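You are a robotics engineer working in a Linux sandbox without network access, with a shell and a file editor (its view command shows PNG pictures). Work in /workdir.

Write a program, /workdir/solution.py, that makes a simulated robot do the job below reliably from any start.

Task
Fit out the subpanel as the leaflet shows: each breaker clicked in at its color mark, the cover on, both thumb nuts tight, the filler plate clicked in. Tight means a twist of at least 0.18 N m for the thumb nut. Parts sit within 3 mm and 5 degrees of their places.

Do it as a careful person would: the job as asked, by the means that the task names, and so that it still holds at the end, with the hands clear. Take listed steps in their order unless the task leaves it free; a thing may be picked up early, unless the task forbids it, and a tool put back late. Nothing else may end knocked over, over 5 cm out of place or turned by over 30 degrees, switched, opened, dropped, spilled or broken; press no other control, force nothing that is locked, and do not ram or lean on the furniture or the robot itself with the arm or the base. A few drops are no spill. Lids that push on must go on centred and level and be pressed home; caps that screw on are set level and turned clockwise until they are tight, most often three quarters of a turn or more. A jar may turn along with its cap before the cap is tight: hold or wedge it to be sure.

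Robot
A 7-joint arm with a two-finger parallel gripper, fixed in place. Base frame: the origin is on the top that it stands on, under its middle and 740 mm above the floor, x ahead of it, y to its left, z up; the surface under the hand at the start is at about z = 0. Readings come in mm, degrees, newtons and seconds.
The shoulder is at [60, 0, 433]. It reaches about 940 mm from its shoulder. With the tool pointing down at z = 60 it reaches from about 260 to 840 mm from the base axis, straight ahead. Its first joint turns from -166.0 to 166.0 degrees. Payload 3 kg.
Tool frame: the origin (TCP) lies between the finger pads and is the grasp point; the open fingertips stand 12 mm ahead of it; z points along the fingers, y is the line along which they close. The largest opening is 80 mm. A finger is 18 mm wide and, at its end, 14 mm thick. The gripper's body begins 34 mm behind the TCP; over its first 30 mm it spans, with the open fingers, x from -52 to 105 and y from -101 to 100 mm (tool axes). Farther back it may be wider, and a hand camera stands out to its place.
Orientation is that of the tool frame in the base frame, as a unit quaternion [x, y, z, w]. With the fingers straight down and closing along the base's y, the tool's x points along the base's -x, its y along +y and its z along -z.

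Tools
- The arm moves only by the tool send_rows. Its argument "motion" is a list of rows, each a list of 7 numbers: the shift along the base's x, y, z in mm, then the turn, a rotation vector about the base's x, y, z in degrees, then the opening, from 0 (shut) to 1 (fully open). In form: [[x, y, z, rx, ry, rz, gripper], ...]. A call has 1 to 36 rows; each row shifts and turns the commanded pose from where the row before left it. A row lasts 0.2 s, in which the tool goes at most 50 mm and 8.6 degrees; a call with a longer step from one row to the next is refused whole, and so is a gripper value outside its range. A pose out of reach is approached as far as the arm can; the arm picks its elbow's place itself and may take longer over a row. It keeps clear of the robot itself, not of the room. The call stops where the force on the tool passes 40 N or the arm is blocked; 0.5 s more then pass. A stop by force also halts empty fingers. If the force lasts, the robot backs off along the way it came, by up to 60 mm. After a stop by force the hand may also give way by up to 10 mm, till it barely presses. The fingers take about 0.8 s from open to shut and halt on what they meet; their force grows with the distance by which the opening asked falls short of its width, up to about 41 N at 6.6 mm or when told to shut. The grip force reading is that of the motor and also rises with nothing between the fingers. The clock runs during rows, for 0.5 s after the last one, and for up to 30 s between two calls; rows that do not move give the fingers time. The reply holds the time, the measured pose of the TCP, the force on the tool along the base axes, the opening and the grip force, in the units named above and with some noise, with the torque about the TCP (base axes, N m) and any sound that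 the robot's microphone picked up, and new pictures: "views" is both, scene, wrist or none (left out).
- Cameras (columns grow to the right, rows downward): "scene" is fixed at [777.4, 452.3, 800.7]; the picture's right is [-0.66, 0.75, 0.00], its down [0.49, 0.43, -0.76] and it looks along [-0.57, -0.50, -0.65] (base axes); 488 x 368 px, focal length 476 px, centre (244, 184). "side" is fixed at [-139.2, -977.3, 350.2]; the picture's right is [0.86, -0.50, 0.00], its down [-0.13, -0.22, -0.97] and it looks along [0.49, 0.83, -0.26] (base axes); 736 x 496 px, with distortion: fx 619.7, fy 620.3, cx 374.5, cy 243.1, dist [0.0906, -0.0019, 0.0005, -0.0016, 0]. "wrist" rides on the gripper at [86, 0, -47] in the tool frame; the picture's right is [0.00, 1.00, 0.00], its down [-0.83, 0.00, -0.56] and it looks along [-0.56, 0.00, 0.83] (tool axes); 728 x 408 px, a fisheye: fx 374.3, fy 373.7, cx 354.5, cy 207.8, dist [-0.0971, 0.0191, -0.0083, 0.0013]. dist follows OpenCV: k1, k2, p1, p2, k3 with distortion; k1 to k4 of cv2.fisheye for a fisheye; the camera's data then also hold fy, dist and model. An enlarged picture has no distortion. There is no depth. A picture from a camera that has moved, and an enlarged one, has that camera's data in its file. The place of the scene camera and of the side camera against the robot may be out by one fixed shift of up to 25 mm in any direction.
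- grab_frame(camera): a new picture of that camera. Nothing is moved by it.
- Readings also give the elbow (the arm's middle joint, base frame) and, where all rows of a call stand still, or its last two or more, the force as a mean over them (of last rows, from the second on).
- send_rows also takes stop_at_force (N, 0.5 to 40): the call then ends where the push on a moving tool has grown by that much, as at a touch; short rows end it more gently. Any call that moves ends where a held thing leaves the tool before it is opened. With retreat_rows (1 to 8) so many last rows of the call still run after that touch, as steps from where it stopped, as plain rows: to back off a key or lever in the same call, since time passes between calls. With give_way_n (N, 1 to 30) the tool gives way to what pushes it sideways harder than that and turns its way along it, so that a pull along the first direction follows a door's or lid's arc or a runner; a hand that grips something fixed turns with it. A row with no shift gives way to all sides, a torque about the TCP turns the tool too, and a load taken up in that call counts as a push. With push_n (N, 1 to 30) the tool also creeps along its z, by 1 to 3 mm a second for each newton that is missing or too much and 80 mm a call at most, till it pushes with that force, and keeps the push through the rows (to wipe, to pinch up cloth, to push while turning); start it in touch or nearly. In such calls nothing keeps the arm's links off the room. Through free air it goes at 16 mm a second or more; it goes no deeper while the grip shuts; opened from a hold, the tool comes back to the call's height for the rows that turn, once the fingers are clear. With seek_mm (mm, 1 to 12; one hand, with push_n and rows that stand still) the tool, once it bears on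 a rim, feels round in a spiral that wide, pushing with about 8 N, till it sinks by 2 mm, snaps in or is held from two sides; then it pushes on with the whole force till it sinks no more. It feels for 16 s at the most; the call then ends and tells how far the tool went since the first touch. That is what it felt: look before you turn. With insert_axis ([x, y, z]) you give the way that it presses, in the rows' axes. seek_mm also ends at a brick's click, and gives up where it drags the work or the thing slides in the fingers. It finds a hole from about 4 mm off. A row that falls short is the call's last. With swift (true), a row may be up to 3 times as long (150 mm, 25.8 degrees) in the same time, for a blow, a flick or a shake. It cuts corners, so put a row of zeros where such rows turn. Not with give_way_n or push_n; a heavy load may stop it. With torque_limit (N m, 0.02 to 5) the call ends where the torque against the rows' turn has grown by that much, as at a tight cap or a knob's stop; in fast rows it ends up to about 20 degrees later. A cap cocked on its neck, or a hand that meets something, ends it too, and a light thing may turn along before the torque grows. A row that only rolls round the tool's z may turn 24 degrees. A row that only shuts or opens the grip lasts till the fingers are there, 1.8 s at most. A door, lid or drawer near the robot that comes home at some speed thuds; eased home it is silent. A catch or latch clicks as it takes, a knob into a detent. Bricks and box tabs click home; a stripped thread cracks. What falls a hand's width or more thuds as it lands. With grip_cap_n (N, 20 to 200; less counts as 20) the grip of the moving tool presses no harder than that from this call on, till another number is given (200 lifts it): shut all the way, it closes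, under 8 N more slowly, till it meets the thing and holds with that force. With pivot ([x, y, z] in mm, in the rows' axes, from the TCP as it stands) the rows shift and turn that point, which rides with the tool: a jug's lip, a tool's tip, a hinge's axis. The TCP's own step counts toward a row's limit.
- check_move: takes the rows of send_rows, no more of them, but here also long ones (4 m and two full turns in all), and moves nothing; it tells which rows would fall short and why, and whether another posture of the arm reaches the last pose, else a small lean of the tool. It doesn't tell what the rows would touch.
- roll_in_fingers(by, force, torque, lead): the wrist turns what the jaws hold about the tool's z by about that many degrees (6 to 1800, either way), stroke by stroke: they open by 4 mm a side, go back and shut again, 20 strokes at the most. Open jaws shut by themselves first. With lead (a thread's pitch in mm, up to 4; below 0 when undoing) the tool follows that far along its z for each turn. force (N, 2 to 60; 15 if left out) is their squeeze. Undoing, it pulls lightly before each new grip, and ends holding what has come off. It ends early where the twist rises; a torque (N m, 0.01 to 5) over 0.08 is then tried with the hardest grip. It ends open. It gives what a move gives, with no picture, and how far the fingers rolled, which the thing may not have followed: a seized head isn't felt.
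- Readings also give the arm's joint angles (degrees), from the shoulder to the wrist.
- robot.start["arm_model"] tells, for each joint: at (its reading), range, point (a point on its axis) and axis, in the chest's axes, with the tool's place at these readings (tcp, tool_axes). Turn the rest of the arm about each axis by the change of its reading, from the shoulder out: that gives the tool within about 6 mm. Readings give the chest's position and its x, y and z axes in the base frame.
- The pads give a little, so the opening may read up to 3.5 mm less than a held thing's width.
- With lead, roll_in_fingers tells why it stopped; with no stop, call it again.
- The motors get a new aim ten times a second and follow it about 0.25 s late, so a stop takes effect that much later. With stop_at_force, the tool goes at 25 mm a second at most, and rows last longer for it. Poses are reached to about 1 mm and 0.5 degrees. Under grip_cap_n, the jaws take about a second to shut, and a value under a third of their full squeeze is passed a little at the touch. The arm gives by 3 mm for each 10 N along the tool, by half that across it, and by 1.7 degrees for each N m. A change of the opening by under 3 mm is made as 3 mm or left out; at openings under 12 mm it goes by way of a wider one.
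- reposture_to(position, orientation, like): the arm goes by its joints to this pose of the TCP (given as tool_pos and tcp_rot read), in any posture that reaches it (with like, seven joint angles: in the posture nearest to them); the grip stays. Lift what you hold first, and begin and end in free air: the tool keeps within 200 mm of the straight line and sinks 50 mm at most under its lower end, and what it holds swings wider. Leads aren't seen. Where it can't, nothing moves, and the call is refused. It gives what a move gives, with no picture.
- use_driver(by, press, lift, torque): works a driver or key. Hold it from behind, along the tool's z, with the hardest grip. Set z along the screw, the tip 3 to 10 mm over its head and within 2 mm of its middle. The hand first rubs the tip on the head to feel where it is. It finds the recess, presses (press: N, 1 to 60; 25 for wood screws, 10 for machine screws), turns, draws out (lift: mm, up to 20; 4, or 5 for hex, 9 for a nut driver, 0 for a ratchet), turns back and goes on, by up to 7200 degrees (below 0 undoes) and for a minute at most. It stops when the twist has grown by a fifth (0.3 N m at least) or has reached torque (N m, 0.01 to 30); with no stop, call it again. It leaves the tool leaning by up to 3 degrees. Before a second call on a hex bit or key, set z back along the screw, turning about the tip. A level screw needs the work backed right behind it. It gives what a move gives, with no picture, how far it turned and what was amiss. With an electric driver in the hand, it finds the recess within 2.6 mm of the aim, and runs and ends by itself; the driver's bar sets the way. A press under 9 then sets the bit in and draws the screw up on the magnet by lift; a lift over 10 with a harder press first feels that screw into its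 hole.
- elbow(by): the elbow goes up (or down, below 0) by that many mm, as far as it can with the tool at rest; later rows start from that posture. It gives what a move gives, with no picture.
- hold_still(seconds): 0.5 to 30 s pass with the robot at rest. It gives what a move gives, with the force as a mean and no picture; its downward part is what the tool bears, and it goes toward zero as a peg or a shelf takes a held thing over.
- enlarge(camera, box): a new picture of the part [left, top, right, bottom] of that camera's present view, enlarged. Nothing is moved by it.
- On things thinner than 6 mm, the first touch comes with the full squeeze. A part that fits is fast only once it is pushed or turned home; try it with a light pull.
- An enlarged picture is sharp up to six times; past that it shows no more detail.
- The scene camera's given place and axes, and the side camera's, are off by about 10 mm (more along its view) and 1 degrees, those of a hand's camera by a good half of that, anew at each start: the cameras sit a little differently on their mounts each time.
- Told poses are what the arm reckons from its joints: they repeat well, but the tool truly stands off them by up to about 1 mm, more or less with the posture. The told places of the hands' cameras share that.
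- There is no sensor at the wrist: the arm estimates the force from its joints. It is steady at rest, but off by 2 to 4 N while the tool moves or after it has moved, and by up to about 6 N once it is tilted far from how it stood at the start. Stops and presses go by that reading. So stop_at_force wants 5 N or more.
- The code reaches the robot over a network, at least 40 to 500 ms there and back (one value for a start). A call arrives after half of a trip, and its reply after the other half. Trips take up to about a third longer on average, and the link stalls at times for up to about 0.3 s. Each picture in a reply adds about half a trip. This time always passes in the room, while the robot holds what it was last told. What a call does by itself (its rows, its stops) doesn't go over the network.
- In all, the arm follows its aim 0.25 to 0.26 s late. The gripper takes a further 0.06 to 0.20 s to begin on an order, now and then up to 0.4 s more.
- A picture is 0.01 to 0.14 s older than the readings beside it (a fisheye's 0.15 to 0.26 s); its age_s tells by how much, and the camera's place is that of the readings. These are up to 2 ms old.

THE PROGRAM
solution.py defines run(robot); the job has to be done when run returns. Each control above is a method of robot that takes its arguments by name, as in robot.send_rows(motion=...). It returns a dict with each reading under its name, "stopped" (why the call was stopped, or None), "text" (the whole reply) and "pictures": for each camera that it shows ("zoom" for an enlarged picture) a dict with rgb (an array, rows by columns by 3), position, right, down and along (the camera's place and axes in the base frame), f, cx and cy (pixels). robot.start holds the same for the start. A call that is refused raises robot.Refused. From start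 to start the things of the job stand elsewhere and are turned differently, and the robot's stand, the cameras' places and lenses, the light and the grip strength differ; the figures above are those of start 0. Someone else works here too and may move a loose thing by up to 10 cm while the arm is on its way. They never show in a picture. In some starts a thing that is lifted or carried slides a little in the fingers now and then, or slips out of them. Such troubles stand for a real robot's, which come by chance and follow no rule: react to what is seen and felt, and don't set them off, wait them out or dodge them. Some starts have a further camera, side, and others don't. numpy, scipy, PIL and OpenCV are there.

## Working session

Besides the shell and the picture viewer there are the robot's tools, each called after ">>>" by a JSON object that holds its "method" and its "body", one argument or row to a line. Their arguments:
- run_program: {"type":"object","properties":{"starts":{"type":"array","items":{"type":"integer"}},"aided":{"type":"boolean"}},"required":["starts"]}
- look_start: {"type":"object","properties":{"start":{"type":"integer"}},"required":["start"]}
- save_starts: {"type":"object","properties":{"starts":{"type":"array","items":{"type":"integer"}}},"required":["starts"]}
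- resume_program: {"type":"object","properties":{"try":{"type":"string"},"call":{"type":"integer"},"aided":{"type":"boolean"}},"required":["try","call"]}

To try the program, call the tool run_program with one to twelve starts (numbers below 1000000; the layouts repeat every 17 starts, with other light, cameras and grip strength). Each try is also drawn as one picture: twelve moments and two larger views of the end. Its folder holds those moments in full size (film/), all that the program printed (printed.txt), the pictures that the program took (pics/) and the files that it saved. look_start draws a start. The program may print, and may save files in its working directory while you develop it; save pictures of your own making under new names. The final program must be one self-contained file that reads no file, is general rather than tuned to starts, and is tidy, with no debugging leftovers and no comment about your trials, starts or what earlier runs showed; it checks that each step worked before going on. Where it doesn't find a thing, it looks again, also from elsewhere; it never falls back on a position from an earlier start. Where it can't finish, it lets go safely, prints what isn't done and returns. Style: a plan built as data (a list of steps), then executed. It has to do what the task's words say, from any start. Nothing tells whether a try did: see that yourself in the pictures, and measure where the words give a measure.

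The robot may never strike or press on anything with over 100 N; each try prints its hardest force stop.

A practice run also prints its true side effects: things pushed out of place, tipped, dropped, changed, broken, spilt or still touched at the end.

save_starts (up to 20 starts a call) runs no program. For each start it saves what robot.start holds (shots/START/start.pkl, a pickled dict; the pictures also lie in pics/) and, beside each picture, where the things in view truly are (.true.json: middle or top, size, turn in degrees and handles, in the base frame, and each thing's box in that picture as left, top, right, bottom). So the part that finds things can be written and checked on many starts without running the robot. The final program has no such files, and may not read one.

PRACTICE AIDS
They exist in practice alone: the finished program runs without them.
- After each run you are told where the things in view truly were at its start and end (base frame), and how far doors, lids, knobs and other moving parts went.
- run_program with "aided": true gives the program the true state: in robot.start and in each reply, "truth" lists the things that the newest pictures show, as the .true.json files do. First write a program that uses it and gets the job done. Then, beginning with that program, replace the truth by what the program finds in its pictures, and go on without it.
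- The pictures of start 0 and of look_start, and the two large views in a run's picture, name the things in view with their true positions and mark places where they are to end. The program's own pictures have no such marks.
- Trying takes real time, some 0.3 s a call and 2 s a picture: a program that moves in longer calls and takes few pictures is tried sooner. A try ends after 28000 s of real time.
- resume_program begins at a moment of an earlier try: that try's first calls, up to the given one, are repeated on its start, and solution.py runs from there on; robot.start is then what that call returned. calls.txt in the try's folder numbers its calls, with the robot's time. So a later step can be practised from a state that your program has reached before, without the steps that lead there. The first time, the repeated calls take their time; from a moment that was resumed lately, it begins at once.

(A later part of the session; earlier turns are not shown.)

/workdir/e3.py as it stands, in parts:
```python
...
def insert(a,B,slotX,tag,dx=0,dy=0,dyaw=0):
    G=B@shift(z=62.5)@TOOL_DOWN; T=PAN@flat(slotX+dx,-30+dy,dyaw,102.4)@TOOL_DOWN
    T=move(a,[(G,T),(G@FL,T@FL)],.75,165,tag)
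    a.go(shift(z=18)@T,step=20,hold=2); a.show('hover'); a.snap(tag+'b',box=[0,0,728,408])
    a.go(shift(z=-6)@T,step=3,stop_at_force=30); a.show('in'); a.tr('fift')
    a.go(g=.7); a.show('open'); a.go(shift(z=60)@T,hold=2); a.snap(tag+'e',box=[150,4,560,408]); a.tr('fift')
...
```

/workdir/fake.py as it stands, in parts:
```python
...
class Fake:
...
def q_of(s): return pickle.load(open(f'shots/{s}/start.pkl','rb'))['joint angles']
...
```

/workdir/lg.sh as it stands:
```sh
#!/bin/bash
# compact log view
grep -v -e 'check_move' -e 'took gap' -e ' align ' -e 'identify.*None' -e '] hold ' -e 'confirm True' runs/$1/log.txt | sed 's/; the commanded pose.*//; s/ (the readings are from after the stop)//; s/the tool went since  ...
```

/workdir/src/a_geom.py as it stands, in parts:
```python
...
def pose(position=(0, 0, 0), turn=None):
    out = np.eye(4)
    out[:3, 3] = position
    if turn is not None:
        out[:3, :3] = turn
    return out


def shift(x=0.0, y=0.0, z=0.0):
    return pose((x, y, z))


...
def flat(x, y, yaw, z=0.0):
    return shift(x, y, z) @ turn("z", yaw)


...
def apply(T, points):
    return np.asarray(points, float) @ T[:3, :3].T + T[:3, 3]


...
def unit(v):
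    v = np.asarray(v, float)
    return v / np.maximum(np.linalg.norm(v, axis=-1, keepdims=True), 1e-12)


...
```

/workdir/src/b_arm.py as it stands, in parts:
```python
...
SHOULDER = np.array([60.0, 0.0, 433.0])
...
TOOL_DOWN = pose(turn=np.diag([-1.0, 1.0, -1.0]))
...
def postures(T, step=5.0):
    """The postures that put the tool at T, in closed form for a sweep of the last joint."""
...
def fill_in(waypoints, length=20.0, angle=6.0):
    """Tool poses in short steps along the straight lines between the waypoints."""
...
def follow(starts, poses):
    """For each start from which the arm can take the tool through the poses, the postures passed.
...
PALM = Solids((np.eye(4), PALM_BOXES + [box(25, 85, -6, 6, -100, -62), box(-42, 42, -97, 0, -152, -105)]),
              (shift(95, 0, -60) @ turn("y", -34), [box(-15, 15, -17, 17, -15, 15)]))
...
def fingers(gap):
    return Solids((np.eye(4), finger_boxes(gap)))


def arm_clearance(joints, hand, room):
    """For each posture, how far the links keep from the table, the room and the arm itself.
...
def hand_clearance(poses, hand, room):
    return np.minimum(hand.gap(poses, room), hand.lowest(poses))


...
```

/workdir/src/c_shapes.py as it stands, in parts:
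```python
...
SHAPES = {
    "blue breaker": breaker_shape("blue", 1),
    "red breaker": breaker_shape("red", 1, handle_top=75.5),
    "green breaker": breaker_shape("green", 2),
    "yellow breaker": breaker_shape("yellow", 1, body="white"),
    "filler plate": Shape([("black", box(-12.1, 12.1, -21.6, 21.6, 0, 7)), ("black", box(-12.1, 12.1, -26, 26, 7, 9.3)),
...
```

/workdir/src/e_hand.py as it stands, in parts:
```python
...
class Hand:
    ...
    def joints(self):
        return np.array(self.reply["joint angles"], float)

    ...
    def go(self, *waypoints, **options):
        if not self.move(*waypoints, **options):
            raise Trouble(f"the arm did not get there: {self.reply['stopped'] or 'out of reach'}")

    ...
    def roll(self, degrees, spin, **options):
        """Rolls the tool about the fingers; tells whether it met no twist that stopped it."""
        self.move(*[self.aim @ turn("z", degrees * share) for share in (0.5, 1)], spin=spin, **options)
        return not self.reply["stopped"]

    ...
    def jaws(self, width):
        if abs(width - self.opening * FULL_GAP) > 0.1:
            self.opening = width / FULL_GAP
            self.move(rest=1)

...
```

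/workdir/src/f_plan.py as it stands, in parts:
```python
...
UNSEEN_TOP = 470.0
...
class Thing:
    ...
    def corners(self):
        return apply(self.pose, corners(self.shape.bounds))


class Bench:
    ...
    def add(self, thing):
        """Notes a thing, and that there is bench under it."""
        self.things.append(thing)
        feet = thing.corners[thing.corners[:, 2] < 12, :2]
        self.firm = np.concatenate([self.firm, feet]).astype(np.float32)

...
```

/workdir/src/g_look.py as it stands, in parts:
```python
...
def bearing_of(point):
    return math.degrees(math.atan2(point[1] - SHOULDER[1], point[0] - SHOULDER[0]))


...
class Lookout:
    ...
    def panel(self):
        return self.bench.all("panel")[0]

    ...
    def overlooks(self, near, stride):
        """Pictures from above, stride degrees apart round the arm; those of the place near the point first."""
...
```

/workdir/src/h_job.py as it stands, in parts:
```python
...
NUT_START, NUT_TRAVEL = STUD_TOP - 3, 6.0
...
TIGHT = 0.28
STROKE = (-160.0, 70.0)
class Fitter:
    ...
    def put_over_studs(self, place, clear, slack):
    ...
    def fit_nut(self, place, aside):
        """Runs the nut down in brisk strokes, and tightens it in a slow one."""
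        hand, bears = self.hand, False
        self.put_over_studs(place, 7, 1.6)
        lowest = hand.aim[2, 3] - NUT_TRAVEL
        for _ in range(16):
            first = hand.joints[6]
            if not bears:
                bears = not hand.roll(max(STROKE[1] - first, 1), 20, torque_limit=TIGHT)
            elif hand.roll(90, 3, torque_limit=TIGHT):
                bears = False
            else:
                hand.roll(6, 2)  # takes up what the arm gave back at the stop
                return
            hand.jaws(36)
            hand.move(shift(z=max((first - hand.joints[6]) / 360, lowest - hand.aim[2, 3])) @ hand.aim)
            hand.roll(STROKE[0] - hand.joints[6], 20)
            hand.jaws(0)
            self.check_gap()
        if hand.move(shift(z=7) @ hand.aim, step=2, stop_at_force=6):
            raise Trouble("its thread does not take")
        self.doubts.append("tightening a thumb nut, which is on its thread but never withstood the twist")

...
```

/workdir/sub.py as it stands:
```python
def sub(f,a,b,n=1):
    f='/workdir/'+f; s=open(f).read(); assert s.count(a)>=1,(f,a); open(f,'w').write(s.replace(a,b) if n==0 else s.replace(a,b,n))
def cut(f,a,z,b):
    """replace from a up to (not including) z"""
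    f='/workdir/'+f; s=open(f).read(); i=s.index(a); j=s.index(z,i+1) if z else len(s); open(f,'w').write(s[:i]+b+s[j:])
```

```bash
cd /workdir; for s in 2011 2016; do echo == $s; cut -c1-250 runs/024_start$s/log.txt; cut -c1-200 runs/024_start$s/moves.txt; done; for d in runs/024_*; do echo $d $(grep -c RECOVER $d/log.txt) $(grep 'STEP' $d/log.txt | tail -1 | cut -c1-80) $(tail -1 $d/log.txt | cut -c1-60); done; grep -e ' roll ' -e 'thumb nut' runs/024_start2020/log.txt | grep -v identify | cut -c1-160
```

```text
== 2011
[5 t7 p1] found panel [340.39 315.4   57.77] -0.2 [0.65 0.32] err [-208.6  -19.6   32.8]
[8 t12 p2] found leaflet [294.04 579.12 146.7 ] -1.1 [0.62 0.73] err [ -2.  -28.9  13.7]
Giving up the camera cannot be brought over the panel
LEFT ['the blue breaker at slot 1', 'the red breaker at slot 2', 'the green breaker at slot 3', 'the red breaker at slot 5', 'the blue breaker at slot 6', 'the yellow breaker at slot 7', 'the cover', 'the left thumb nut', 'the right thumb nut', 'the 
   #1 1.4 send_rows 4 [  0.    0.  141.7   0.    0.    0. ] {} -> [395.8, -73.6, 530.1] F[-1.0, 0.3, -0.1] gap 80.0 []
   #2 3.3 send_rows 1 [0. 0. 0. 0. 0. 0.] {} -> [395.6, -74.3, 530.3] F[-0.2, 0.9, -0.3] gap 0.0 []
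   #3 6.1 reposture_to 0  {} -> [602.2, -55.0, 511.9] F[-1.8, -0.3, -0.5] gap 0.0 []
   #4 7.0 send_rows 1 [0. 0. 0. 0. 0. 0.] {} -> [602.1, -54.8, 512.4] F[-1.9, -0.2, -0.2] gap 0.0 []
   #5 grab_frame pic1
   #6 11.4 reposture_to 0  {} -> [297.1, 490.5, 512.6] F[-0.6, 0.9, -1.2] gap 0.0 []
   #7 12.3 send_rows 1 [0. 0. 0. 0. 0. 0.] {} -> [297.4, 490.4, 512.8] F[-0.7, 1.2, -1.5] gap 0.0 []
   #8 grab_frame pic2
== 2016
[5 t7 p1] found panel [306.76 -41.98  58.77] -90.6 [0.59 0.42] err [-21.2 211.   21.8]
[8 t12 p2] found leaflet [539.59   0.92 150.57] -81.1 [0.86 0.54] err [-21.4  -3.1  17.6]
Giving up the camera cannot be brought over the panel
LEFT ['the blue breaker at slot 1', 'the red breaker at slot 2', 'the green breaker at slot 3', 'the red breaker at slot 5', 'the blue breaker at slot 6', 'the yellow breaker at slot 7', 'the cover', 'the left thumb nut', 'the right thumb nut', 'the 
   #1 2.1 send_rows 7 [  0.    0.  246.5   0.    0.    0. ] {} -> [213.7, -462.6, 530.0] F[2.3, -1.5, 1.0] gap 79.9 []
   #2 3.5 send_rows 1 [0. 0. 0. 0. 0. 0.] {} -> [213.7, -462.6, 529.8] F[2.2, -1.6, 0.8] gap 0.0 []
   #3 5.9 reposture_to 0  {} -> [478.0, -349.3, 513.1] F[0.5, -0.1, 3.1] gap 0.0 []
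   #4 6.7 send_rows 1 [0. 0. 0. 0. 0. 0.] {} -> [477.9, -349.5, 513.0] F[0.5, -0.2, 3.3] gap 0.0 []
   #5 grab_frame pic1
   #6 10.4 reposture_to 0  {} -> [602.7, -47.8, 512.9] F[2.2, -1.3, 3.1] gap 0.0 []
   #7 11.9 send_rows 1 [0. 0. 0. 0. 0. 0.] {} -> [602.7, -47.8, 512.9] F[2.2, -1.4, 3.1] gap 0.0 []
   #8 grab_frame pic2
runs/024_start2006 1 [529 t914 p51] STEP the filler plate True real 2579 LEFT [] []
runs/024_start2007 2 [716 t1432 p74] STEP the filler plate True real 4019 LEFT [] []
runs/024_start2008 0 [595 t1086 p59] STEP the filler plate True real 2900 LEFT [] []
runs/024_start2009 0 [527 t940 p55] STEP the filler plate True real 2619 LEFT [] []
runs/024_start2010 1 [596 t1144 p64] STEP the filler plate True real 3331 LEFT [] []
runs/024_start2011 0 LEFT ['the blue breaker at slot 1', 'the red breaker at slot
runs/024_start2013 1 [596 t1036 p62] STEP the filler plate True real 2929 LEFT [] []
runs/024_start2014 1 [543 t938 p61] STEP the filler plate True real 2645 LEFT [] []
runs/024_start2015 0 [513 t932 p54] STEP the filler plate True real 2664 LEFT [] []
runs/024_start2016 0 LEFT ['the blue breaker at slot 1', 'the red breaker at slot
runs/024_start2017 5 [656 t1141 p72] STEP the filler plate True real 2988 LEFT [] []
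runs/024_start2020 1 [613 t1022 p65] STEP the filler plate True real 2811 LEFT [] []
[398 t654 p57] LEG the left thumb nut final cost 61 tilt 0 w 25 [ 748. -337.    8.] -> [ 245. -128.  101.] [ -4.  70. -37.  61.  41.  61. -72.] 0.3s
[403 t660 p58] confirm True thumb nut [0.87 0.56] moved [2.9 0. ] [ 745.52 -338.23    7.99] err [ 0.5  0.8 -0. ]
[478 t795 p59] roll 202 20 False 69 112.1
[483 t800 p59] roll 90 3 False 4 111.6
[487 t807 p59] STEP the left thumb nut True real 2140
[487 t807 p59] LEG the right thumb nut stage cost 45 tilt 13 w 25 [ 729. -428.    8.] -> [ 200. -450.    0.] [ -31.   60.   -1.   72.  -10.   37. -144.] 0.3s
[491 t813 p60] confirm True thumb nut [0.91 0.28] moved [3.9 0. ] [ 725.97 -430.36    7.99] err [-0.   0.6 -0. ]
[506 t841 p61] LEG the right thumb nut final cost 17 tilt 0 w 25 [ 200. -450.    8.] -> [ 455. -127.  101.] [-74.  23.   1. 141.  -1.  15. -72.] 0.7s
[510 t846 p62] confirm True thumb nut [0.86 0.45] moved [1.2 0. ] [ 200.73 -450.96    7.99] err [ 0.7  0.  -0. ]
[535 t886 p63] roll 183 20 False 53 116.3
[560 t932 p63] roll 185 20 False 67 114.3
[580 t967 p63] roll 184 20 False 17 113.1
[585 t977 p63] roll 90 3 False 45 112.8
[589 t982 p63] STEP the right thumb nut True real 2695
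```

```bash
cd /workdir && awk '{n=substr($1,2)+0} n>=516 && n<=589' runs/024_start2020/moves.txt | grep -v ' 1 \[0. 0. 0. 0. 0. 0.\] {} .* gap 3[56]' | sed 's/send_rows//; s/stopped in row/SIR/; s/the torque grew.*//' | cut -c1-150; for d in runs/024_*; do echo $d $(grep ' roll ' $d/log.txt | awk '{print $5"/"$6":"$8"@"$9}'); done
```

```text
   #516 855.7  1 [0. 0. 0. 0. 0. 0.] {} -> [200.5, -451.1, 15.4] F[1.3, 2.0, 1.6] gap 25.2 []
   #517 856.8  1 [ 0.  0. 12.  0.  0.  0.] {'stop_at_force': 8} -> [200.6, -450.8, 26.8] F[0.4, 1.0, 0.4] gap 25.2 []
   #518 861.6  21 [254.3 323.7 117.    0.   -0.    0.2] {} -> [455.4, -127.1, 143.7] F[0.4, 1.4, -0.5] gap 25.2 []
   #519 enlarge pic63
   #520 863.1  2 [  0.   0. -21.   0.   0.   0.] {'stop_at_force': 8} -> [455.3, -127.1, 122.4] F[1.5, 1.0, -0.4] gap 25.2 []
   #521 864.1  2 [0. 0. 0. 0. 0. 0.] {} -> [455.3, -127.1, 122.6] F[1.5, 1.0, -0.4] gap 25.2 []
   #522 864.9  1 [-0.3 -0.1  0.4  0.1  0.  -0.2] {'stop_at_force': 8} -> [455.3, -127.1, 122.6] F[1.5, 1.0, -0.4] gap 25.2 []
   #523 865.7  1 [ 0.  0. -1.  0.  0.  0.] {'stop_at_force': 7.0} -> [455.3, -127.1, 122.6] F[1.5, 1.0, -0.4] gap 25.2 []
   #524 867.3  6 [  0.   0. -10.   0.   0.   0.] {'stop_at_force': 7.0} -> [455.5, -128.0, 116.6] F[1.1, 2.4, 0.7] gap 25.2 ["SIR 5: the force on the 
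   #525 869.0  6 [  0.    0.    0.    0.2  -0.3 -85.5] {'torque_limit': 0.28} -> [455.1, -128.3, 116.4] F[4.1, -2.5, -1.7] gap 25.2 []
   #527 871.2  1 [ 0.   0.  -0.2  0.   0.   0. ] {} -> [454.9, -126.8, 116.1] F[1.4, 0.7, 0.7] gap 36.2 []
   #528 874.2  12 [  0.    0.    0.   -0.4   0.8 206.7] {} -> [454.9, -126.6, 116.2] F[0.4, 1.4, -0.7] gap 36.2 []
   #529 875.4  1 [0. 0. 0. 0. 0. 0.] {} -> [454.6, -126.9, 116.1] F[-0.4, 0.9, -0.6] gap 25.2 []
   #530 878.0  10 [   0.     0.     0.     0.4   -0.7 -176.2] {'torque_limit': 0.28} -> [455.8, -128.8, 115.8] F[4.6, -4.3, 0.3] gap 25.2 []
   #532 880.2  1 [ 0.   0.  -0.4  0.   0.   0. ] {} -> [454.8, -127.0, 115.5] F[0.5, 0.6, 1.1] gap 36.2 []
   #533 882.8  10 [  0.    0.    0.   -0.4   0.7 183.9] {} -> [454.5, -127.3, 116.4] F[0.9, 1.3, 0.5] gap 36.2 []
   #534 884.0  1 [0. 0. 0. 0. 0. 0.] {} -> [454.5, -127.1, 116.4] F[0.1, 3.6, 1.7] gap 25.2 []
   #535 886.2  10 [   0.     0.     0.     0.4   -0.7 -182.6] {'torque_limit': 0.28} -> [455.6, -127.3, 116.3] F[1.1, 1.1, 2.0] gap 25.2 ['SIR 5: 
   #537 888.2  1 [ 0.   0.  -0.1  0.   0.   0. ] {} -> [455.6, -127.3, 116.2] F[0.4, 0.8, 0.6] gap 36.0 []
   #538 890.0  6 [  0.    0.    0.    0.8   0.2 100.5] {} -> [455.4, -127.2, 116.5] F[-0.5, 1.6, 1.4] gap 36.0 []
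   #539 891.0  1 [0. 0. 0. 0. 0. 0.] {} -> [455.4, -127.8, 116.5] F[0.3, -2.9, 2.0] gap 24.7 []
   #540 898.0  32 [  0.    0.    0.   -0.7  -0.2 -90. ] {'torque_limit': 0.28} -> [455.0, -128.0, 116.3] F[0.2, -2.3, 0.7] gap 24.7 []
   #542 899.7  1 [ 0.   0.  -0.2  0.   0.   0. ] {} -> [455.5, -127.2, 116.0] F[-0.6, 1.8, -0.1] gap 35.5 []
   #543 901.5  6 [ 0.   0.   0.   0.7  0.2 92.2] {} -> [455.5, -126.7, 115.7] F[-0.7, 1.6, 0.0] gap 35.5 []
   #544 902.5  1 [0. 0. 0. 0. 0. 0.] {} -> [455.6, -128.0, 116.1] F[-0.6, -0.5, -0.3] gap 24.7 []
   #545 905.5  12 [   0.     0.     0.    -1.7   -0.5 -213.4] {'torque_limit': 0.28} -> [454.9, -127.6, 115.6] F[-2.2, -2.3, 0.2] gap 24.5 []
   #547 907.6  1 [ 0.   0.  -0.5  0.   0.   0. ] {} -> [455.4, -127.1, 115.5] F[0.3, 0.3, -0.1] gap 35.5 []
   #548 910.2  10 [  0.    0.    0.    1.4   0.4 182. ] {} -> [455.6, -126.8, 115.3] F[0.3, 1.1, 1.0] gap 35.5 []
   #549 911.2  1 [0. 0. 0. 0. 0. 0.] {} -> [455.0, -127.7, 115.3] F[0.2, -0.5, 1.1] gap 24.7 []
   #550 913.8  10 [   0.     0.     0.    -1.5   -0.4 -186.6] {'torque_limit': 0.28} -> [455.3, -128.0, 114.8] F[-1.9, -3.8, -0.3] gap 24.7 []
   #552 916.0  1 [ 0.   0.  -0.4  0.   0.   0. ] {} -> [455.9, -127.1, 114.6] F[0.1, 1.2, -0.1] gap 35.7 []
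   #553 918.5  10 [  0.    0.    0.    1.5   0.4 184.7] {} -> [455.7, -127.0, 114.9] F[-0.9, 1.5, 0.8] gap 35.7 []
   #554 919.7  1 [0. 0. 0. 0. 0. 0.] {} -> [455.0, -127.9, 114.9] F[-2.1, -1.2, 0.7] gap 24.7 []
   #555 923.5  10 [   0.     0.     0.    -1.5   -0.4 -184.8] {'torque_limit': 0.28} -> [455.4, -128.3, 114.6] F[-2.3, -3.3, 0.4] gap 24.7 []
   #557 925.7  1 [ 0.   0.  -0.4  0.   0.   0. ] {} -> [455.9, -127.4, 114.5] F[1.1, 0.0, 0.2] gap 35.5 []
   #558 928.2  10 [  0.    0.    0.    1.5   0.4 185.2] {} -> [455.7, -127.7, 114.6] F[0.3, 0.9, 1.5] gap 35.5 []
   #559 929.4  1 [0. 0. 0. 0. 0. 0.] {} -> [455.2, -127.8, 114.5] F[-0.9, -0.8, 1.2] gap 24.8 []
   #560 931.8  10 [   0.     0.     0.    -1.5   -0.4 -184.6] {'torque_limit': 0.28} -> [455.3, -127.8, 114.3] F[0.3, 2.1, 1.8] gap 24.8 ['SIR 6: 
   #562 933.6  1 [ 0.   0.  -0.2  0.   0.   0. ] {} -> [455.3, -127.8, 114.2] F[1.2, 1.8, 0.5] gap 35.9 []
   #563 935.4  6 [  0.    0.    0.    0.8   0.4 112.2] {} -> [455.6, -127.5, 114.4] F[0.2, 1.6, 0.5] gap 35.9 []
   #564 936.4  1 [0. 0. 0. 0. 0. 0.] {} -> [455.3, -127.9, 114.3] F[0.9, 2.1, 0.9] gap 24.5 []
   #565 944.8  31 [  0.    0.    0.   -0.7  -0.3 -90. ] {'torque_limit': 0.28} -> [455.1, -128.0, 114.1] F[0.4, 1.4, 1.1] gap 24.5 []
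   #567 946.5  1 [ 0.   0.  -0.2  0.   0.   0. ] {} -> [455.1, -128.0, 114.1] F[0.2, 1.2, 0.5] gap 35.5 []
   #568 948.3  6 [ 0.   0.   0.   0.7  0.3 95.1] {} -> [455.8, -127.7, 114.2] F[-0.2, 0.5, 1.8] gap 35.5 []
   #569 949.3  1 [0. 0. 0. 0. 0. 0.] {} -> [455.6, -128.2, 114.1] F[-0.7, -0.7, 0.9] gap 24.7 []
   #570 952.3  12 [   0.     0.     0.    -1.6   -0.7 -212.9] {'torque_limit': 0.28} -> [455.1, -127.4, 113.6] F[-1.6, 4.4, 0.1] gap 24.7 []
   #572 954.1  1 [ 0.   0.  -0.5  0.   0.   0. ] {} -> [455.2, -127.7, 113.6] F[0.3, 1.6, 0.8] gap 35.5 []
   #573 956.7  10 [  0.    0.    0.    1.3   0.6 181.2] {} -> [455.5, -128.4, 113.7] F[0.0, 1.6, -0.1] gap 35.5 []
   #574 957.8  1 [0. 0. 0. 0. 0. 0.] {} -> [455.5, -128.1, 113.5] F[0.3, 2.7, 0.2] gap 24.7 []
   #575 961.0  10 [   0.     0.     0.    -1.4   -0.6 -185.2] {'torque_limit': 0.28} -> [455.0, -127.4, 113.3] F[-0.7, 0.9, -1.1] gap 24.7 []
   #577 962.8  1 [ 0.   0.  -0.4  0.   0.   0. ] {} -> [455.0, -127.4, 113.2] F[0.5, 1.4, -0.9] gap 35.5 []
   #578 965.4  10 [  0.    0.    0.    1.4   0.6 184.2] {} -> [455.5, -127.7, 113.5] F[0.9, 1.2, 0.2] gap 35.5 []
   #579 966.4  1 [0. 0. 0. 0. 0. 0.] {} -> [455.4, -128.2, 113.2] F[-0.1, 0.9, -0.9] gap 24.8 []
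   #580 967.4  10 [   0.     0.     0.    -1.4   -0.6 -184.2] {'torque_limit': 0.28} -> [455.3, -128.2, 113.1] F[1.5, 2.4, 0.4] gap 24.8 ['SIR 3: 
   #582 969.4  1 [ 0.  0. -0.  0.  0.  0.] {} -> [455.3, -128.2, 113.1] F[1.0, 1.6, -0.2] gap 35.9 []
   #583 970.8  4 [ 0.   0.   0.   0.2  0.  62.9] {} -> [455.4, -128.4, 113.1] F[-1.4, 0.8, 0.7] gap 35.9 []
   #584 972.0  1 [0. 0. 0. 0. 0. 0.] {} -> [455.0, -128.0, 112.9] F[-1.5, 1.1, -0.3] gap 25.0 []
   #585 977.4  32 [  0.    0.    0.   -0.3  -0.  -90. ] {'torque_limit': 0.28} -> [455.1, -127.9, 112.8] F[-0.3, 0.5, -0.7] gap 25.0 ['SIR 21: 
   #586 978.8  4 [ 0.  0.  0. -0.  0. -6.] {} -> [455.1, -127.9, 112.8] F[1.3, 0.4, 0.0] gap 25.0 []
   #587 979.8  1 [0. 0. 0. 0. 0. 0.] {} -> [455.1, -127.9, 112.7] F[1.5, 0.4, 0.2] gap 38.9 []
   #588 980.8  2 [0. 0. 0. 0. 0. 0.] {} -> [455.1, -127.9, 112.7] F[1.5, 0.4, 0.1] gap 38.9 []
   #589 982.2  4 [ 0.  -0.2 70.   0.   0.   0. ] {} -> [455.3, -127.9, 182.9] F[0.0, -0.3, 1.2] gap 38.9 []
runs/024_start2006 183/20:54@113.9 182/20:107@113.8 90/3:5@113.3 176/20:55@114.4 176/20:59@112.5 90/3:5@112.2
runs/024_start2007 168/20:43@112.6 90/3:11@112.2 190/20:82@111.6 90/3:7@111.4
runs/024_start2008 178/20:12@112.2 90/3:5@111.7 190/20:21@111.7 90/3:2@111.4
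runs/024_start2009 180/20:128@111.7 90/3:1@111.3 196/20:89@111.2 90/3:2@110.6
runs/024_start2010 181/20:121@110.7 90/3:1@110.5 228/20:145@110.5 90/3:4@109.8
runs/024_start2011
runs/024_start2013 177/20:24@111.7 90/3:6@111.3 179/20:68@111.5 90/3:1@111.4
runs/024_start2014 178/20:14@111.8 90/3:7@111.2 184/20:20@111.1 90/3:4@110.8
runs/024_start2015 166/20:30@115.1 177/20:18@111.5 90/3:9@111.1 191/20:27@112.8 90/3:6@112.6
runs/024_start2016
runs/024_start2017 191/20:43@111.6 90/3:1@111.3 199/20:150@111.1 90/3:14@110.4
runs/024_start2020 202/20:69@112.1 90/3:4@111.6 183/20:53@116.3 185/20:67@114.3 184/20:17@113.1 90/3:45@112.8
```

```bash
cd /workdir && cat > /tmp/e.py <<'EOF'
import sys; sys.path.insert(0,'/workdir')
from sub import *
cut('src/h_job.py','        """Runs the nut down','            hand.jaws(36)','''        """Runs the nut down in brisk strokes; it is tight once it has withstood that twist and three slow ones."""
        hand, withstood = self.hand, 0
        self.put_over_studs(place, 7, 1.6)
        lowest = hand.aim[2, 3] - NUT_TRAVEL
        for _ in range(30):
            first = hand.joints[6]
            stroke, spin = ((max(STROKE[1] - first, 1), 20), (45, 3), (14, 3), (14, 3))[withstood]
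            withstood = 0 if hand.roll(stroke, spin, torque_limit=TIGHT) else withstood + 1
            if withstood == 4:
                hand.roll(6, 2)  # takes up what the arm gave back at the stop
                return
''')
EOF
python3 /tmp/e.py; cat > t18.py <<'EOF'
exec(open('fake.py').read().split("if __name__")[0])
import re
for name,pan,lf in (('2011',(340.39,315.4,-.2),(294.04,579.12,146.7,-1.1)),('2016',(306.76,-41.98,-90.6),(539.59,.92,150.57,-81.1))):
    q=[l for l in open(f'runs/024_start{name}/calls.txt')][-3:]; 
    robot=Fake(q_of(int(name)%17)); f=Fitter(robot); lk=f.lookout
    f.hand.go(shift(z=max(0, UNSEEN_TOP + 60 - f.hand.aim[2, 3])) @ f.hand.aim)
    lk.look=lambda *a,**k:None
    next(lk.overlooks(f.hand.aim[:3,3]+[400,0,0],38))
    P=Thing('panel',flat(*pan,7)); f.bench.add(P)
    next(lk.overlooks(apply(P.pose,[0,265,0]),38)); print(robot.q.round(),f.hand.pose[:3,3])
    R=SHAPES['leaflet'].rests[0]; T=flat(lf[0],lf[1],lf[3],lf[2]-apply(R,SHAPES['leaflet'].middle)[2])@R
    f.bench.add(Thing('leaflet',T)); print(f.bench.firm.round())
    room=f.bench.room(); panel=P
    outward = unit(panel.pose[:2, 3] - SHOULDER[:2])
    spot = panel.pose[:2, 3] + outward * max(0, 345 - np.linalg.norm(panel.pose[:2, 3] - SHOULDER[:2]))
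    across = np.array([-outward[1], outward[0]])
    for side, start in product((80, -80), (0, 45, -45, 90, -90, 180)):
        way=[flat(*spot + across * side * roll / 135, bearing_of(spot) + start + roll, 400) @ TOOL_DOWN for roll in np.linspace(-90,90, 7)]
        poses=fill_in(way); paths=follow(postures(way[0],8.),poses)
        print(side,start,hand_clearance(poses,PALM+fingers(0),room).min().round(),len(paths),max([arm_clearance(p,PALM,room).min().round() for p in paths[::3]],default=None))
EOF
python3 t18.py
```

```text
[ 64.  23.   0.  74.  -0. 118.   0.] [297.58 490.17 512.79]
[]
80 0 -36.0 19 36.0
80 45 -32.0 25 36.0
80 -45 -36.0 9 -23.0
80 90 -36.0 25 36.0
80 -90 -36.0 0 None
80 180 -36.0 20 -9.0
-80 0 -36.0 14 36.0
-80 45 -36.0 24 36.0
-80 -45 -36.0 7 -57.0
-80 90 -32.0 21 36.0
-80 -90 -32.0 0 None
-80 180 -36.0 0 None
[ -5.  23.   0.  74.  -0. 118.   0.] [602.64 -47.46 512.79]
[]
80 0 -36.0 21 29.0
80 45 -36.0 25 29.0
80 -45 -36.0 12 29.0
80 90 -36.0 26 29.0
80 -90 -36.0 0 None
80 180 -36.0 18 29.0
-80 0 -36.0 16 29.0
-80 45 -36.0 26 29.0
-80 -45 -36.0 8 29.0
-80 90 -36.0 27 29.0
-80 -90 -36.0 0 None
-80 180 -36.0 0 None
```

```bash
cd /workdir && python3 - <<'EOF'
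from sub import *
sub('src/f_plan.py','''        feet = thing.corners[thing.corners[:, 2] < 12, :2]
''','''        feet = thing.corners[thing.corners[:, 2] < thing.corners[:, 2].min() + 10, :2]
''')
EOF
./lg.sh 024_start2007 170 | grep -v -e identify -e ' lower ' | cut -c1-170 | head -120
```

```text
[8 t14 p2] found panel [ 303.89 -145.43   50.78] -89.8 [0.74 0.42] err [168.9 164.6  38.8]
[11 t19 p3] found leaflet [ 523.67 -200.65  135.56] -89.0 [0.9  0.33] err [-26.3   1.3   2.6]
[30 t58 p10] found cover [320.46 211.14  12.66] -110.1 [0.86 0.7 ] err [ 2.5  1.1 -0.3]
[46 t89 p22] LEG the blue breaker at slot 1 stage cost 37 tilt 0 w 50 [ 138. -311.   12.] -> [ 144. -268.   12.] [-14.  26. -48. 155.  71.  20. -48.] 13.7s
the blue breaker at slot 1: the fingers did not close on it
[57 t126 p23] RECOVER
[59 t130 p23] LEG the blue breaker at slot 1 stage cost 37 tilt 0 w 50 [ 136. -310.   12.] -> [ 144. -268.   12.] [-15.  25. -48. 156.  71.  20. -48.] 10.9s
[62 t142 p24] confirm False blue breaker [-0.9   0.03] moved [0. 0.] [ 135.78 -309.97   12.28] err [ 59.8 -62.    0.3]
[67 t149 p26] LEG the blue breaker at slot 1 stage cost 38 tilt 13 w 64 [ 448. -522.   12.] -> [ 144. -293.   12.] [-48.  49.  -3.  87.  -9.  53. -40.] 2.6s
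[87 t195 p28] LEG the blue breaker at slot 1 stage cost 39 tilt 13 w 42 [ 125. -325.   12.] -> [ 125. -325.    0.] [-139.   24.   45.  153.  -28.   25. -128.] 1.2s
[106 t236 p30] LEG the blue breaker at slot 1 final cost 35 tilt 0 w 42 [ 125. -325.   37.] -> [280. -61.  40.] [ -62.   28.  -24.  137. -148.  -20.  -24.] 0.3s
      #123 ['went: [-0.1, 0.5, -8.0]', 'heard: snap', 'sank
[123 t271 p32] feel True off [-0.78 -0.31 -0.4 ]
[126 t275 p32] STEP the blue breaker at slot 1 True real 773
[126 t275 p32] LEG the red breaker at slot 2 stage cost 16 tilt 0 w 42 [ 330. -503.   38.] -> [ 125. -325.    0.] [-61.  33.  -0. 121.   1.  26.  24.] 1.8s
[145 t312 p34] LEG the red breaker at slot 2 final cost 32 tilt 0 w 42 [ 125. -325.   38.] -> [280. -86.  40.] [ -98.   28.   27.  137.  143.  -21. -128.] 0.3s
      #163 ['went: [-0.6, 1.2, 0.2]', 'sank
[163 t350 p36] feel True off [-1.12 -0.41  1.36]
      #166 ['heard: snap', "changed by as much as was asked
[170 t362 p36] STEP the red breaker at slot 2 True real 989
[170 t362 p36] LEG the green breaker at slot 3 final cost 64 tilt 0 w 42 [ 368. -409.   37.] -> [ 280. -124.   40.] [ 10.  53. -59. 127.  71.  46. -24.] 0.2s
      #189 ['went: [0.0, -0.1, -0.6]', 'heard: snap', 'sank
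[189 t396 p38] feel True off [ 0.32 -0.13 -0.3 ]
[192 t401 p38] STEP the green breaker at slot 3 True real 1068
[192 t401 p38] LEG the red breaker at slot 5 stage cost 38 tilt 13 w 42 [ 219. -434.   12.] -> [ 100. -400.    0.] [-111.   37.   38.  124.  -33.   44. -152.] 0.8s
[212 t444 p40] LEG the red breaker at slot 5 final cost 61 tilt 0 w 42 [ 100. -400.   38.] -> [ 280. -162.   40.] [ -68.   35.  -23.  121. -152.  -28. -112.] 0.3s
      #229 ['went: [1.0, 0.8, 0.3]', 'sank
[229 t480 p42] feel True off [-1.39  0.91  0.9 ]
      #234 ['passed its limit at 40 N
      #241 ['went: [1.2, 1.2, 0.6]', 'sank
[241 t502 p43] feel True off [-1.89  0.91  0.7 ]
      #244 ['heard: snap', "changed by as much as was asked
      #245 ['heard: pop']
      #246 ['passed its limit at 40 N
      #253 ['went: [-1.0, 1.8, 0.1]', 'sank
[253 t525 p44] feel True off [-2.93 -0.77  2.2 ]
      #258 ['passed its limit at 40 N
      #265 ['went: [-0.2, -0.4, 0.2]', 'sank
[265 t551 p45] feel True off [ 0.07 -0.37  2.1 ]
      #268 ['heard: snap', "changed by as much as was asked
      #269 ['heard: pop']
      #270 ['heard: snap', 'passed its limit at 40 N
      #271 ['heard: pop']
      #277 ['went: [-0.6, 0.0, -8.6]', 'passed its limit at 40 N
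[277 t568 p46] feel True off [-0.13 -0.76  0.9 ]
      #280 ['passed its limit at 45 N
      #282 ['passed its limit at 44 N
      #289 ['went: [0.1, 0.6, 0.4]', 'sank
[289 t591 p47] feel True off [-1.63  0.23  1.7 ]
      #294 ['passed its limit at 40 N
the red breaker at slot 5: it does not click in
[297 t601 p48] RECOVER
[304 t618 p48] LEG the red breaker at slot 5 final cost 62 tilt 0 w 42 [ 100. -400.   38.] -> [ 280. -162.   40.] [ -68.   36.  -23.  121. -152.  -28. -112.] 0.2s
      #322 ['went: [0.2, 0.9, -1.0]', 'sank
[322 t653 p50] feel True off [-1.78  0.01  0.  ]
      #327 ['passed its limit at 40 N
      #334 ['went: [0.0, 0.5, -0.4]', 'passed its limit at 40 N
[334 t677 p51] feel True off [-1.08 -0.19  0.2 ]
      #339 ['passed its limit at 40 N
      #346 ['went: [-0.3, 1.6, 0.4]', 'sank
[346 t700 p52] feel True off [-2.76 -0.75  2.28]
      #348 ['heard: snap']
[351 t709 p52] STEP the red breaker at slot 5 True real 1976
[351 t709 p52] LEG the blue breaker at slot 6 stage cost 44 tilt 0 w 42 [  78. -249.   12.] -> [ 112. -350.   12.] [ -66.   19.  -28.  156. -130.  -11.   32.] 1.8s
[370 t748 p54] LEG the blue breaker at slot 6 stage cost 38 tilt 13 w 42 [  75. -350.   12.] -> [  75. -350.    0.] [-149.   21.   42.  161.  -12.    8.  -96.] 1.0s
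[389 t788 p56] LEG the blue breaker at slot 6 final cost 40 tilt 0 w 42 [  75. -350.   37.] -> [ 280. -188.   40.] [ -72.   30.  -22.  132. -151.  -22.  -88.] 0.2s
      #406 ['went: [-0.6, 1.4, 0.2]', 'sank
[406 t825 p58] feel True off [-2.68 -0.86  1.  ]
      #418 ['went: [0.8, -0.4, 0.1]']
[418 t859 p59] feel True off [-0.59  0.54  0.4 ]
      #419 ['passed its limit at 40 N
      #423 ['passed its limit at 42 N
      #430 ['went: [0.3, -0.1, 0.8]', 'sank
[430 t887 p60] feel True off [-0.99  0.24  1.1 ]
      #435 ['heard: snap', 'passed its limit at 40 N
      #436 ['heard: pop']
      #442 ['went: [0.6, -3.8, 0.4]', 'sank
[442 t912 p61] feel True off [3.18 1.16 1.94]
      #443 ['passed its limit at 40 N
      #445 ['passed its limit at 42 N
      #447 ['passed its limit at 49 N
      #454 ["out of reach, approached as far as the arm can: row 3 (row 3: the arm can't take that pose from this posture; short by 0.0 mm and 0.0 degrees)", 'went: [-1.1
[454 t929 p62] feel True off [-1.22 -0.94 -0.16]
[457 t935 p62] STEP the blue breaker at slot 6 True real 2649
[457 t935 p62] LEG the yellow breaker at slot 7 stage cost 37 tilt 13 w 42 [ 210. -582.   12.] -> [  75. -350.    0.] [-103.   45.   23.  103.   -8.   43. -120.] 1.1s
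[475 t973 p64] LEG the yellow breaker at slot 7 final cost 32 tilt 0 w 42 [  75. -350.   37.] -> [ 280. -213.   40.] [-89.  14.   1. 163.  -2.   4. -56.] 0.2s
      #493 ['went: [-0.2, 0.1, -0.7]', 'heard: snap', 'sank
[493 t1004 p66] feel True off [-0.46 -0.03  0.79]
[496 t1009 p66] STEP the yellow breaker at slot 7 True real 2826
[496 t1009 p66] LEG the cover final cost 27 tilt 0 w 10 [320. 211.  13.] -> [ 310. -150.   92.] [ 39.  14.  -2. 163.   7.   4. -40.] 0.6s
[517 t1045 p68] STEP the cover True real 2919
[517 t1045 p68] LEG the left thumb nut final cost 32 tilt 0 w 25 [ 185. -701.    8.] -> [372. -45. 101.] [ -82.   52.    3.   85.   -4.   44. -168.] 1.0s
      #601 ['the torque grew by the amount asked
[601 t1208 p70] roll 168 20 False 43 112.6
      #606 ['the torque grew by the amount asked
[606 t1217 p70] roll 90 3 False 11 112.2
[610 t1223 p70] STEP the left thumb nut True real 3413
[610 t1223 p70] LEG the right thumb nut final cost 40 tilt 0 w 25 [ 322. -707.    8.] -> [ 372. -255.  101.] [ -69.   60.   -1.   69.    1.   51. -160.] 0.2s
      #630 ['went: [3.0, -0.3, -3.8]', 'sank
[630 t1264 p72] feel True off [ 0.32  3.67 -0.3 ]
      #686 ['the torque grew by the amount asked
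[686 t1378 p72] roll 190 20 False 82 111.6
      #691 ['the torque grew by the amount asked
[691 t1387 p72] roll 90 3 False 7 111.4
[695 t1393 p72] STEP the right thumb nut True real 3927
[695 t1393 p72] LEG the filler plate final cost 57 tilt 0 w 4 [ 488. -643.   12.] -> [ 280. -238.   88.] [ -58.   65.    2.   60.   -2.   55. -104.] 0.7s
      #713 ['went: [0.2, 0.2, -0.9]', 'heard: snap', 'sank
[713 t1427 p74] feel True off [-0.34  0.45 -0.18]
[716 t1432 p74] STEP the filler plate True real 4019
LEFT [] []
```

```bash
cd /workdir && awk '{n=substr($1,2)+0} n>=222 && n<=352' runs/024_start2007/moves.txt | sed "s/send_rows//; s/stopped in row/SIR/; s/the force on the tool//; s/changed by as much as was asked[^]']*/asked/; s/ (the readings[^]']*//; s/the tool went since the first touch/went/; s/it sank and bears again[^]']*/sank/; s/'stop_at_force'/saf/; s/  */ /g; s/ 0\. / 0 /g" | grep -v -e 'check_move' -e reposture | cut -c1-190 | sed -n '1,62p'; grep ' hold ' runs/024_start2007/log.txt | sed -n '8,18p' | cut -c1-120
```

```text
 #222 460.7 1 [ 0 0. 12. 0 0. 0.] {saf: 8} -> [100.6, -400.7, 75.6] F[0.2, -1.1, -1.3] gap 41.4 []
 #223 465.7 21 [179.7 224.1 93.1 0 -0.1 -90.4] {} -> [280.1, -176.8, 168.7] F[-1.2, -0.2, -2.1] gap 41.4 []
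 #224 enlarge pic42
 #225 468.9 3 [ 0 6. -45. 0 0. 0.] {saf: 8} -> [279.4, -170.9, 124.5] F[0.4, -0.9, -0.9] gap 41.4 []
 #226 470.2 1 [ 0 7. -4. 0 0. 0.] {saf: 8} -> [280.0, -163.6, 120.9] F[-1.0, -0.1, -1.7] gap 41.4 []
 #227 471.4 2 [0. 0 0. 0 0. 0.] {} -> [280.1, -163.7, 120.6] F[-1.0, 0.0, -1.7] gap 41.4 []
 #228 472.4 1 [-0.2 0.4 -0.5 -0.4 0.1 0.1] {saf: 8} -> [280.0, -163.7, 119.6] F[-0.2, -0.4, -2.1] gap 41.4 []
 #229 479.9 3 [0. 0 0. 0 0. 0.] {'push_n': 14, 'seek_mm': 4} -> [280.8, -161.9, 105.0] F[-1.1, 0.0, 0.8] gap 41.4 ['went: [1.0, 0.8, 0.3]', 'SIR 3: sank']
 #230 481.7 8 [ -0.9 -1.4 -14.9 0.5 -0.5 -0.1] {saf: 22} -> [280.0, -161.7, 105.0] F[-2.0, -1.7, 4.8] gap 41.4 ["SIR 5: asked's line, as far along as the tool got"]
 #231 482.9 2 [0. 0 0. 0 0. 0.] {} -> [280.0, -161.7, 104.9] F[-2.4, -0.8, 6.1] gap 41.4 []
 #232 484.5 5 [ -0.1 -1.6 -14.8 0.2 -0.1 -0.1] {saf: 30} -> [279.5, -161.7, 103.9] F[-0.4, 1.4, -1.3] gap 41.4 ["SIR 4: asked's line, as far along as the tool got"]
 #233 485.8 2 [0. 0 0. 0 0. 0.] {} -> [279.7, -162.1, 103.8] F[-0.5, 0.4, 0.0] gap 41.4 []
 #234 487.1 3 [ 0.2 -1.2 -13.7 0.2 -0.2 -0.1] {saf: 38} -> [279.9, -162.4, 103.4] F[0.3, -4.6, 2.7] gap 41.6 ['SIR 3: passed its limit at 40 N']
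 #235 488.4 2 [0. 0 0. 0 0. 0.] {} -> [279.5, -162.0, 103.3] F[0.2, -2.6, 2.3] gap 41.4 []
 #236 490.1 4 [ 0.4 -1.3 16.8 0.2 0.1 -0.1] {} -> [280.7, -163.5, 120.5] F[-1.3, -0.8, -2.4] gap 41.4 []
 #237 enlarge pic43
 #238 491.6 1 [0. 0 0. 0 0. 0.] {saf: 8} -> [280.6, -163.5, 120.5] F[-1.3, -0.9, -2.3] gap 41.4 []
 #239 492.9 2 [0. 0 0. 0 0. 0.] {} -> [280.6, -163.5, 120.5] F[-1.2, -0.9, -2.3] gap 41.4 []
 #240 494.3 1 [-0.7 0.2 -0.4 -0.2 -0.1 0.1] {saf: 8} -> [279.1, -163.3, 119.7] F[-0.2, 0.4, -1.4] gap 41.4 []
 #241 502.2 3 [0. 0 0. 0 0. 0.] {'push_n': 14, 'seek_mm': 4} -> [280.8, -161.4, 104.8] F[-0.6, -2.1, -0.7] gap 41.4 ['went: [1.2, 1.2, 0.6]', 'SIR 3: sank']
 #242 504.0 8 [ -0.9 -1.9 -14.7 0.6 -0.8 0.1] {saf: 22} -> [280.4, -161.5, 104.5] F[-0.4, -0.3, 1.0] gap 41.4 ["SIR 4: asked's line, as far along as the tool got"]
 #243 505.2 2 [0. 0 0. 0 0. 0.] {} -> [280.5, -161.7, 104.5] F[-0.3, -0.2, -0.1] gap 41.4 []
 #244 506.9 5 [ -0.6 -1.6 -14.4 0.4 -0.4 0.1] {saf: 30} -> [279.7, -162.2, 103.3] F[0.4, 6.4, 29.1] gap 41.8 ['heard: snap', "SIR 4: asked's line, as far along as the tool got"]
 #245 508.1 2 [0. 0 0. 0 0. 0.] {} -> [279.7, -162.7, 104.6] F[-0.1, -1.1, 3.2] gap 41.4 ['heard: pop']
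 #246 509.5 3 [ 0.2 -0.6 -14.5 0 0.2 0.4] {saf: 38} -> [279.5, -162.2, 103.6] F[1.6, -1.3, -0.1] gap 41.6 ['SIR 3: passed its limit at 40 N']
 #247 510.8 2 [0. 0 0. 0 0. 0.] {} -> [279.9, -162.2, 104.5] F[-0.4, -0.8, 0.3] gap 41.4 []
 #248 512.5 4 [-0. -1.1 15.6 0 0.2 0.3] {} -> [280.0, -163.7, 119.3] F[-1.5, 0.7, -1.8] gap 41.4 []
 #249 enlarge pic44
 #250 514.1 1 [ 0.4 -1.5 -1.7 0.2 0.1 -0.5] {saf: 8} -> [280.1, -165.3, 118.1] F[-0.8, 0.8, -2.3] gap 41.4 []
 #251 515.3 2 [0. 0 0. 0 0. 0.] {} -> [280.0, -165.2, 117.9] F[-0.5, 0.9, -2.7] gap 41.4 []
 #252 516.4 1 [0.3 0.4 0.5 0.2 0.1 0.4] {saf: 8} -> [281.3, -164.4, 118.3] F[-1.1, 0.1, -2.5] gap 41.4 []
 #253 525.2 3 [0. 0 0. 0 0. 0.] {'push_n': 14, 'seek_mm': 4} -> [279.5, -161.9, 104.6] F[-0.2, 0.0, 1.4] gap 41.4 ['went: [-1.0, 1.8, 0.1]', 'SIR 3: sank']
 #254 526.8 9 [ 0.8 -2.9 -16.2 1.1 0.4 0.4] {saf: 22} -> [279.6, -162.0, 103.4] F[-0.6, -0.8, -2.3] gap 41.4 ["SIR 4: asked's line, as far along as the tool got"]
 #255 528.1 2 [0. 0 0. 0 0. 0.] {} -> [279.8, -162.2, 104.5] F[-0.5, -0.3, 5.0] gap 41.4 []
 #256 529.6 6 [ 0.5 -2.6 -16.1 1.1 0.4 0.3] {saf: 30} -> [279.5, -161.8, 103.5] F[-0.5, 0.3, -3.1] gap 41.4 ["SIR 4: asked's line, as far along as the tool got"]
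 #257 530.9 2 [0. 0 0. 0 0. 0.] {} -> [280.2, -162.6, 103.3] F[-0.7, 1.1, -0.1] gap 41.4 []
 #258 532.3 4 [ 0.1 -2.2 -14.9 0.3 0.1 0.1] {saf: 38} -> [279.5, -162.1, 103.8] F[-2.2, 0.8, -1.7] gap 41.6 ['SIR 3: passed its limit at 40 N']
 #259 533.6 2 [0. 0 0. 0 0. 0.] {} -> [279.8, -162.3, 104.6] F[-1.5, -0.9, 4.9] gap 41.4 []
 #260 535.2 4 [ 0.5 -2.5 13.8 0.4 0.5 0.1] {} -> [280.2, -165.4, 117.2] F[-0.7, 0.5, -1.9] gap 41.4 []
 #261 enlarge pic45
 #262 536.8 1 [0. 2.2 0 0. 0 0. ] {saf: 8} -> [280.5, -163.3, 117.0] F[-0.1, -0.2, -2.6] gap 41.4 []
 #263 538.0 2 [0. 0 0. 0 0. 0.] {} -> [280.4, -163.3, 116.9] F[-0.1, -0.4, -2.6] gap 41.4 []
 #264 539.1 1 [-0.1 0.7 1.5 -0.2 -0.1 0.1] {saf: 8} -> [280.6, -162.3, 118.8] F[0.5, -2.3, -0.6] gap 41.4 []
 #265 551.1 3 [0. 0 0. 0 0. 0.] {'push_n': 14, 'seek_mm': 4} -> [279.9, -162.7, 104.5] F[-0.5, 0.0, 4.9] gap 41.4 ['went: [-0.2, -0.4, 0.2]', 'SIR 3: sank']
 #266 552.7 9 [ 0.4 0.1 -16.1 -0.5 0.1 0.1] {saf: 22} -> [279.9, -162.8, 103.5] F[-0.5, -0.2, -1.4] gap 41.4 ["SIR 4: asked's line, as far along as the tool got"]
 #267 554.0 2 [0. 0 0. 0 0. 0.] {} -> [279.8, -162.7, 103.4] F[-0.1, -0.4, -0.8] gap 41.4 []
 #268 555.4 6 [ 0.5 0.1 -15. -0.4 0 0.1] {saf: 30} -> [279.6, -162.6, 103.3] F[0.3, 3.5, 38.6] gap 41.6 ['heard: snap', "SIR 3: asked's line, as far along as the tool got"]
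 #269 556.6 2 [0. 0 0. 0 0. 0.] {} -> [279.8, -162.2, 104.5] F[-2.1, 0.0, 10.8] gap 41.4 ['heard: pop']
 #270 558.0 4 [ 0.5 -0.4 -16.1 -0.2 0.4 0.1] {saf: 38} -> [279.8, -162.6, 103.0] F[5.9, -0.4, -4.3] gap 41.8 ['heard: snap', 'SIR 3: passed its limit at 40 N']
 #271 559.3 2 [0. 0 0. 0 0. 0.] {} -> [279.9, -162.7, 103.2] F[-0.2, 0.1, -2.0] gap 41.4 ['heard: pop']
 #272 561.0 4 [ 0.4 0.1 15.2 -0.2 0.2 0.1] {} -> [280.2, -162.7, 118.5] F[-0.6, -0.1, -1.9] gap 41.4 []
 #273 enlarge pic46
 #274 562.5 1 [ 1.1 -1.1 0 0. 0 0. ] {saf: 8} -> [280.9, -163.6, 118.0] F[0.3, -0.9, -1.6] gap 41.4 []
 #275 563.8 2 [0. 0 0. 0 0. 0.] {} -> [280.9, -163.6, 118.0] F[0.2, -0.9, -1.6] gap 41.4 []
 #276 564.8 1 [ 0.5 -0.1 0.4 -0.1 0.2 0.1] {saf: 8} -> [281.8, -164.0, 118.9] F[-0.5, -1.2, -2.6] gap 41.4 []
 #277 568.3 3 [0. 0 0. 0 0. 0.] {'push_n': 14, 'seek_mm': 4} -> [280.6, -163.6, 103.3] F[-1.6, -0.3, -1.8] gap 41.6 ['went: [-0.6, 0.0, -8.6]', 'SIR 3: passed its limit at 40 N']
 #278 569.8 8 [ 0.8 -0.1 -14.9 -0.6 -0.4 -0.5] {saf: 22} -> [279.9, -162.5, 103.1] F[4.2, -5.9, -34.8] gap 41.8 ["SIR 4: asked's line, as far along as the tool got"]
 #279 571.1 2 [0. 0 0. 0 0. 0.] {} -> [279.8, -162.6, 104.0] F[-1.2, 0.7, 5.4] gap 41.6 []
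 #280 572.8 6 [ 1.6 -1.1 -15.6 -0.6 -0.2 -0.4] {saf: 30} -> [279.7, -162.1, 103.0] F[-0.3, 0.5, -2.6] gap 41.6 ['SIR 4: passed its limit at 45 N']
 #281 574.0 2 [0. 0 0. 0 0. 0.] {} -> [279.8, -162.5, 104.0] F[-1.2, -0.7, 5.6] gap 41.6 []
 #282 575.6 4 [ 1.6 -1.2 -15.6 -0.6 -0. -0.2] {saf: 38} -> [280.0, -162.6, 102.8] F[-1.5, -1.6, -1.9] gap 41.8 ['SIR 4: passed its limit at 44 N']
 #283 576.8 2 [0. 0 0. 0 0. 0.] {} -> [280.1, -162.8, 103.8] F[-1.4, 0.2, 0.1] gap 41.6 []
[224 t466 p42] hold 0.37 tool-frame shift [-0.27  0.3  -0.79] turn [-0.3  0.1 -0.1]
[237 t490 p43] hold 0.39 tool-frame shift [-0.1   0.11 -1.03] turn [-0.   0.2 -0.7]
[249 t512 p44] hold 0.39 tool-frame shift [-0.45  0.39 -1.69] turn [ 0.1  0.2 -0.5]
[261 t535 p45] hold 0.42 tool-frame shift [ 0.18 -0.17  0.43] turn [-0.4  0.2 -0.3]
[273 t561 p46] hold 0.37 tool-frame shift [-0.02 -0.08  0.55] turn [ 0.  -0.1 -0. ]
[285 t578 p47] hold 0.43 tool-frame shift [-0.03 -0.3  -0.54] turn [-0.5  1.  -0.5]
[297 t601 p48] hold 0.42 tool-frame shift [ 0.31  0.11 -0.89] turn [-0.2  0.4 -0.2]
[317 t638 p50] hold 0.4 tool-frame shift [ 0.08 -0.2  -0.8 ] turn [ 0.2 -0.1  0.4]
[330 t663 p51] hold 0.41 tool-frame shift [ 0.18  0.   -1.34] turn [-0.2  0.1 -0.6]
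[342 t688 p52] hold 0.42 tool-frame shift [-0.02  0.05 -2.28] turn [-0.5  1.2 -0.7]
[364 t736 p54] hold 0.41 tool-frame shift [-0.06 -0.22  0.06] turn [-0.1 -0.3 -0.6]
```

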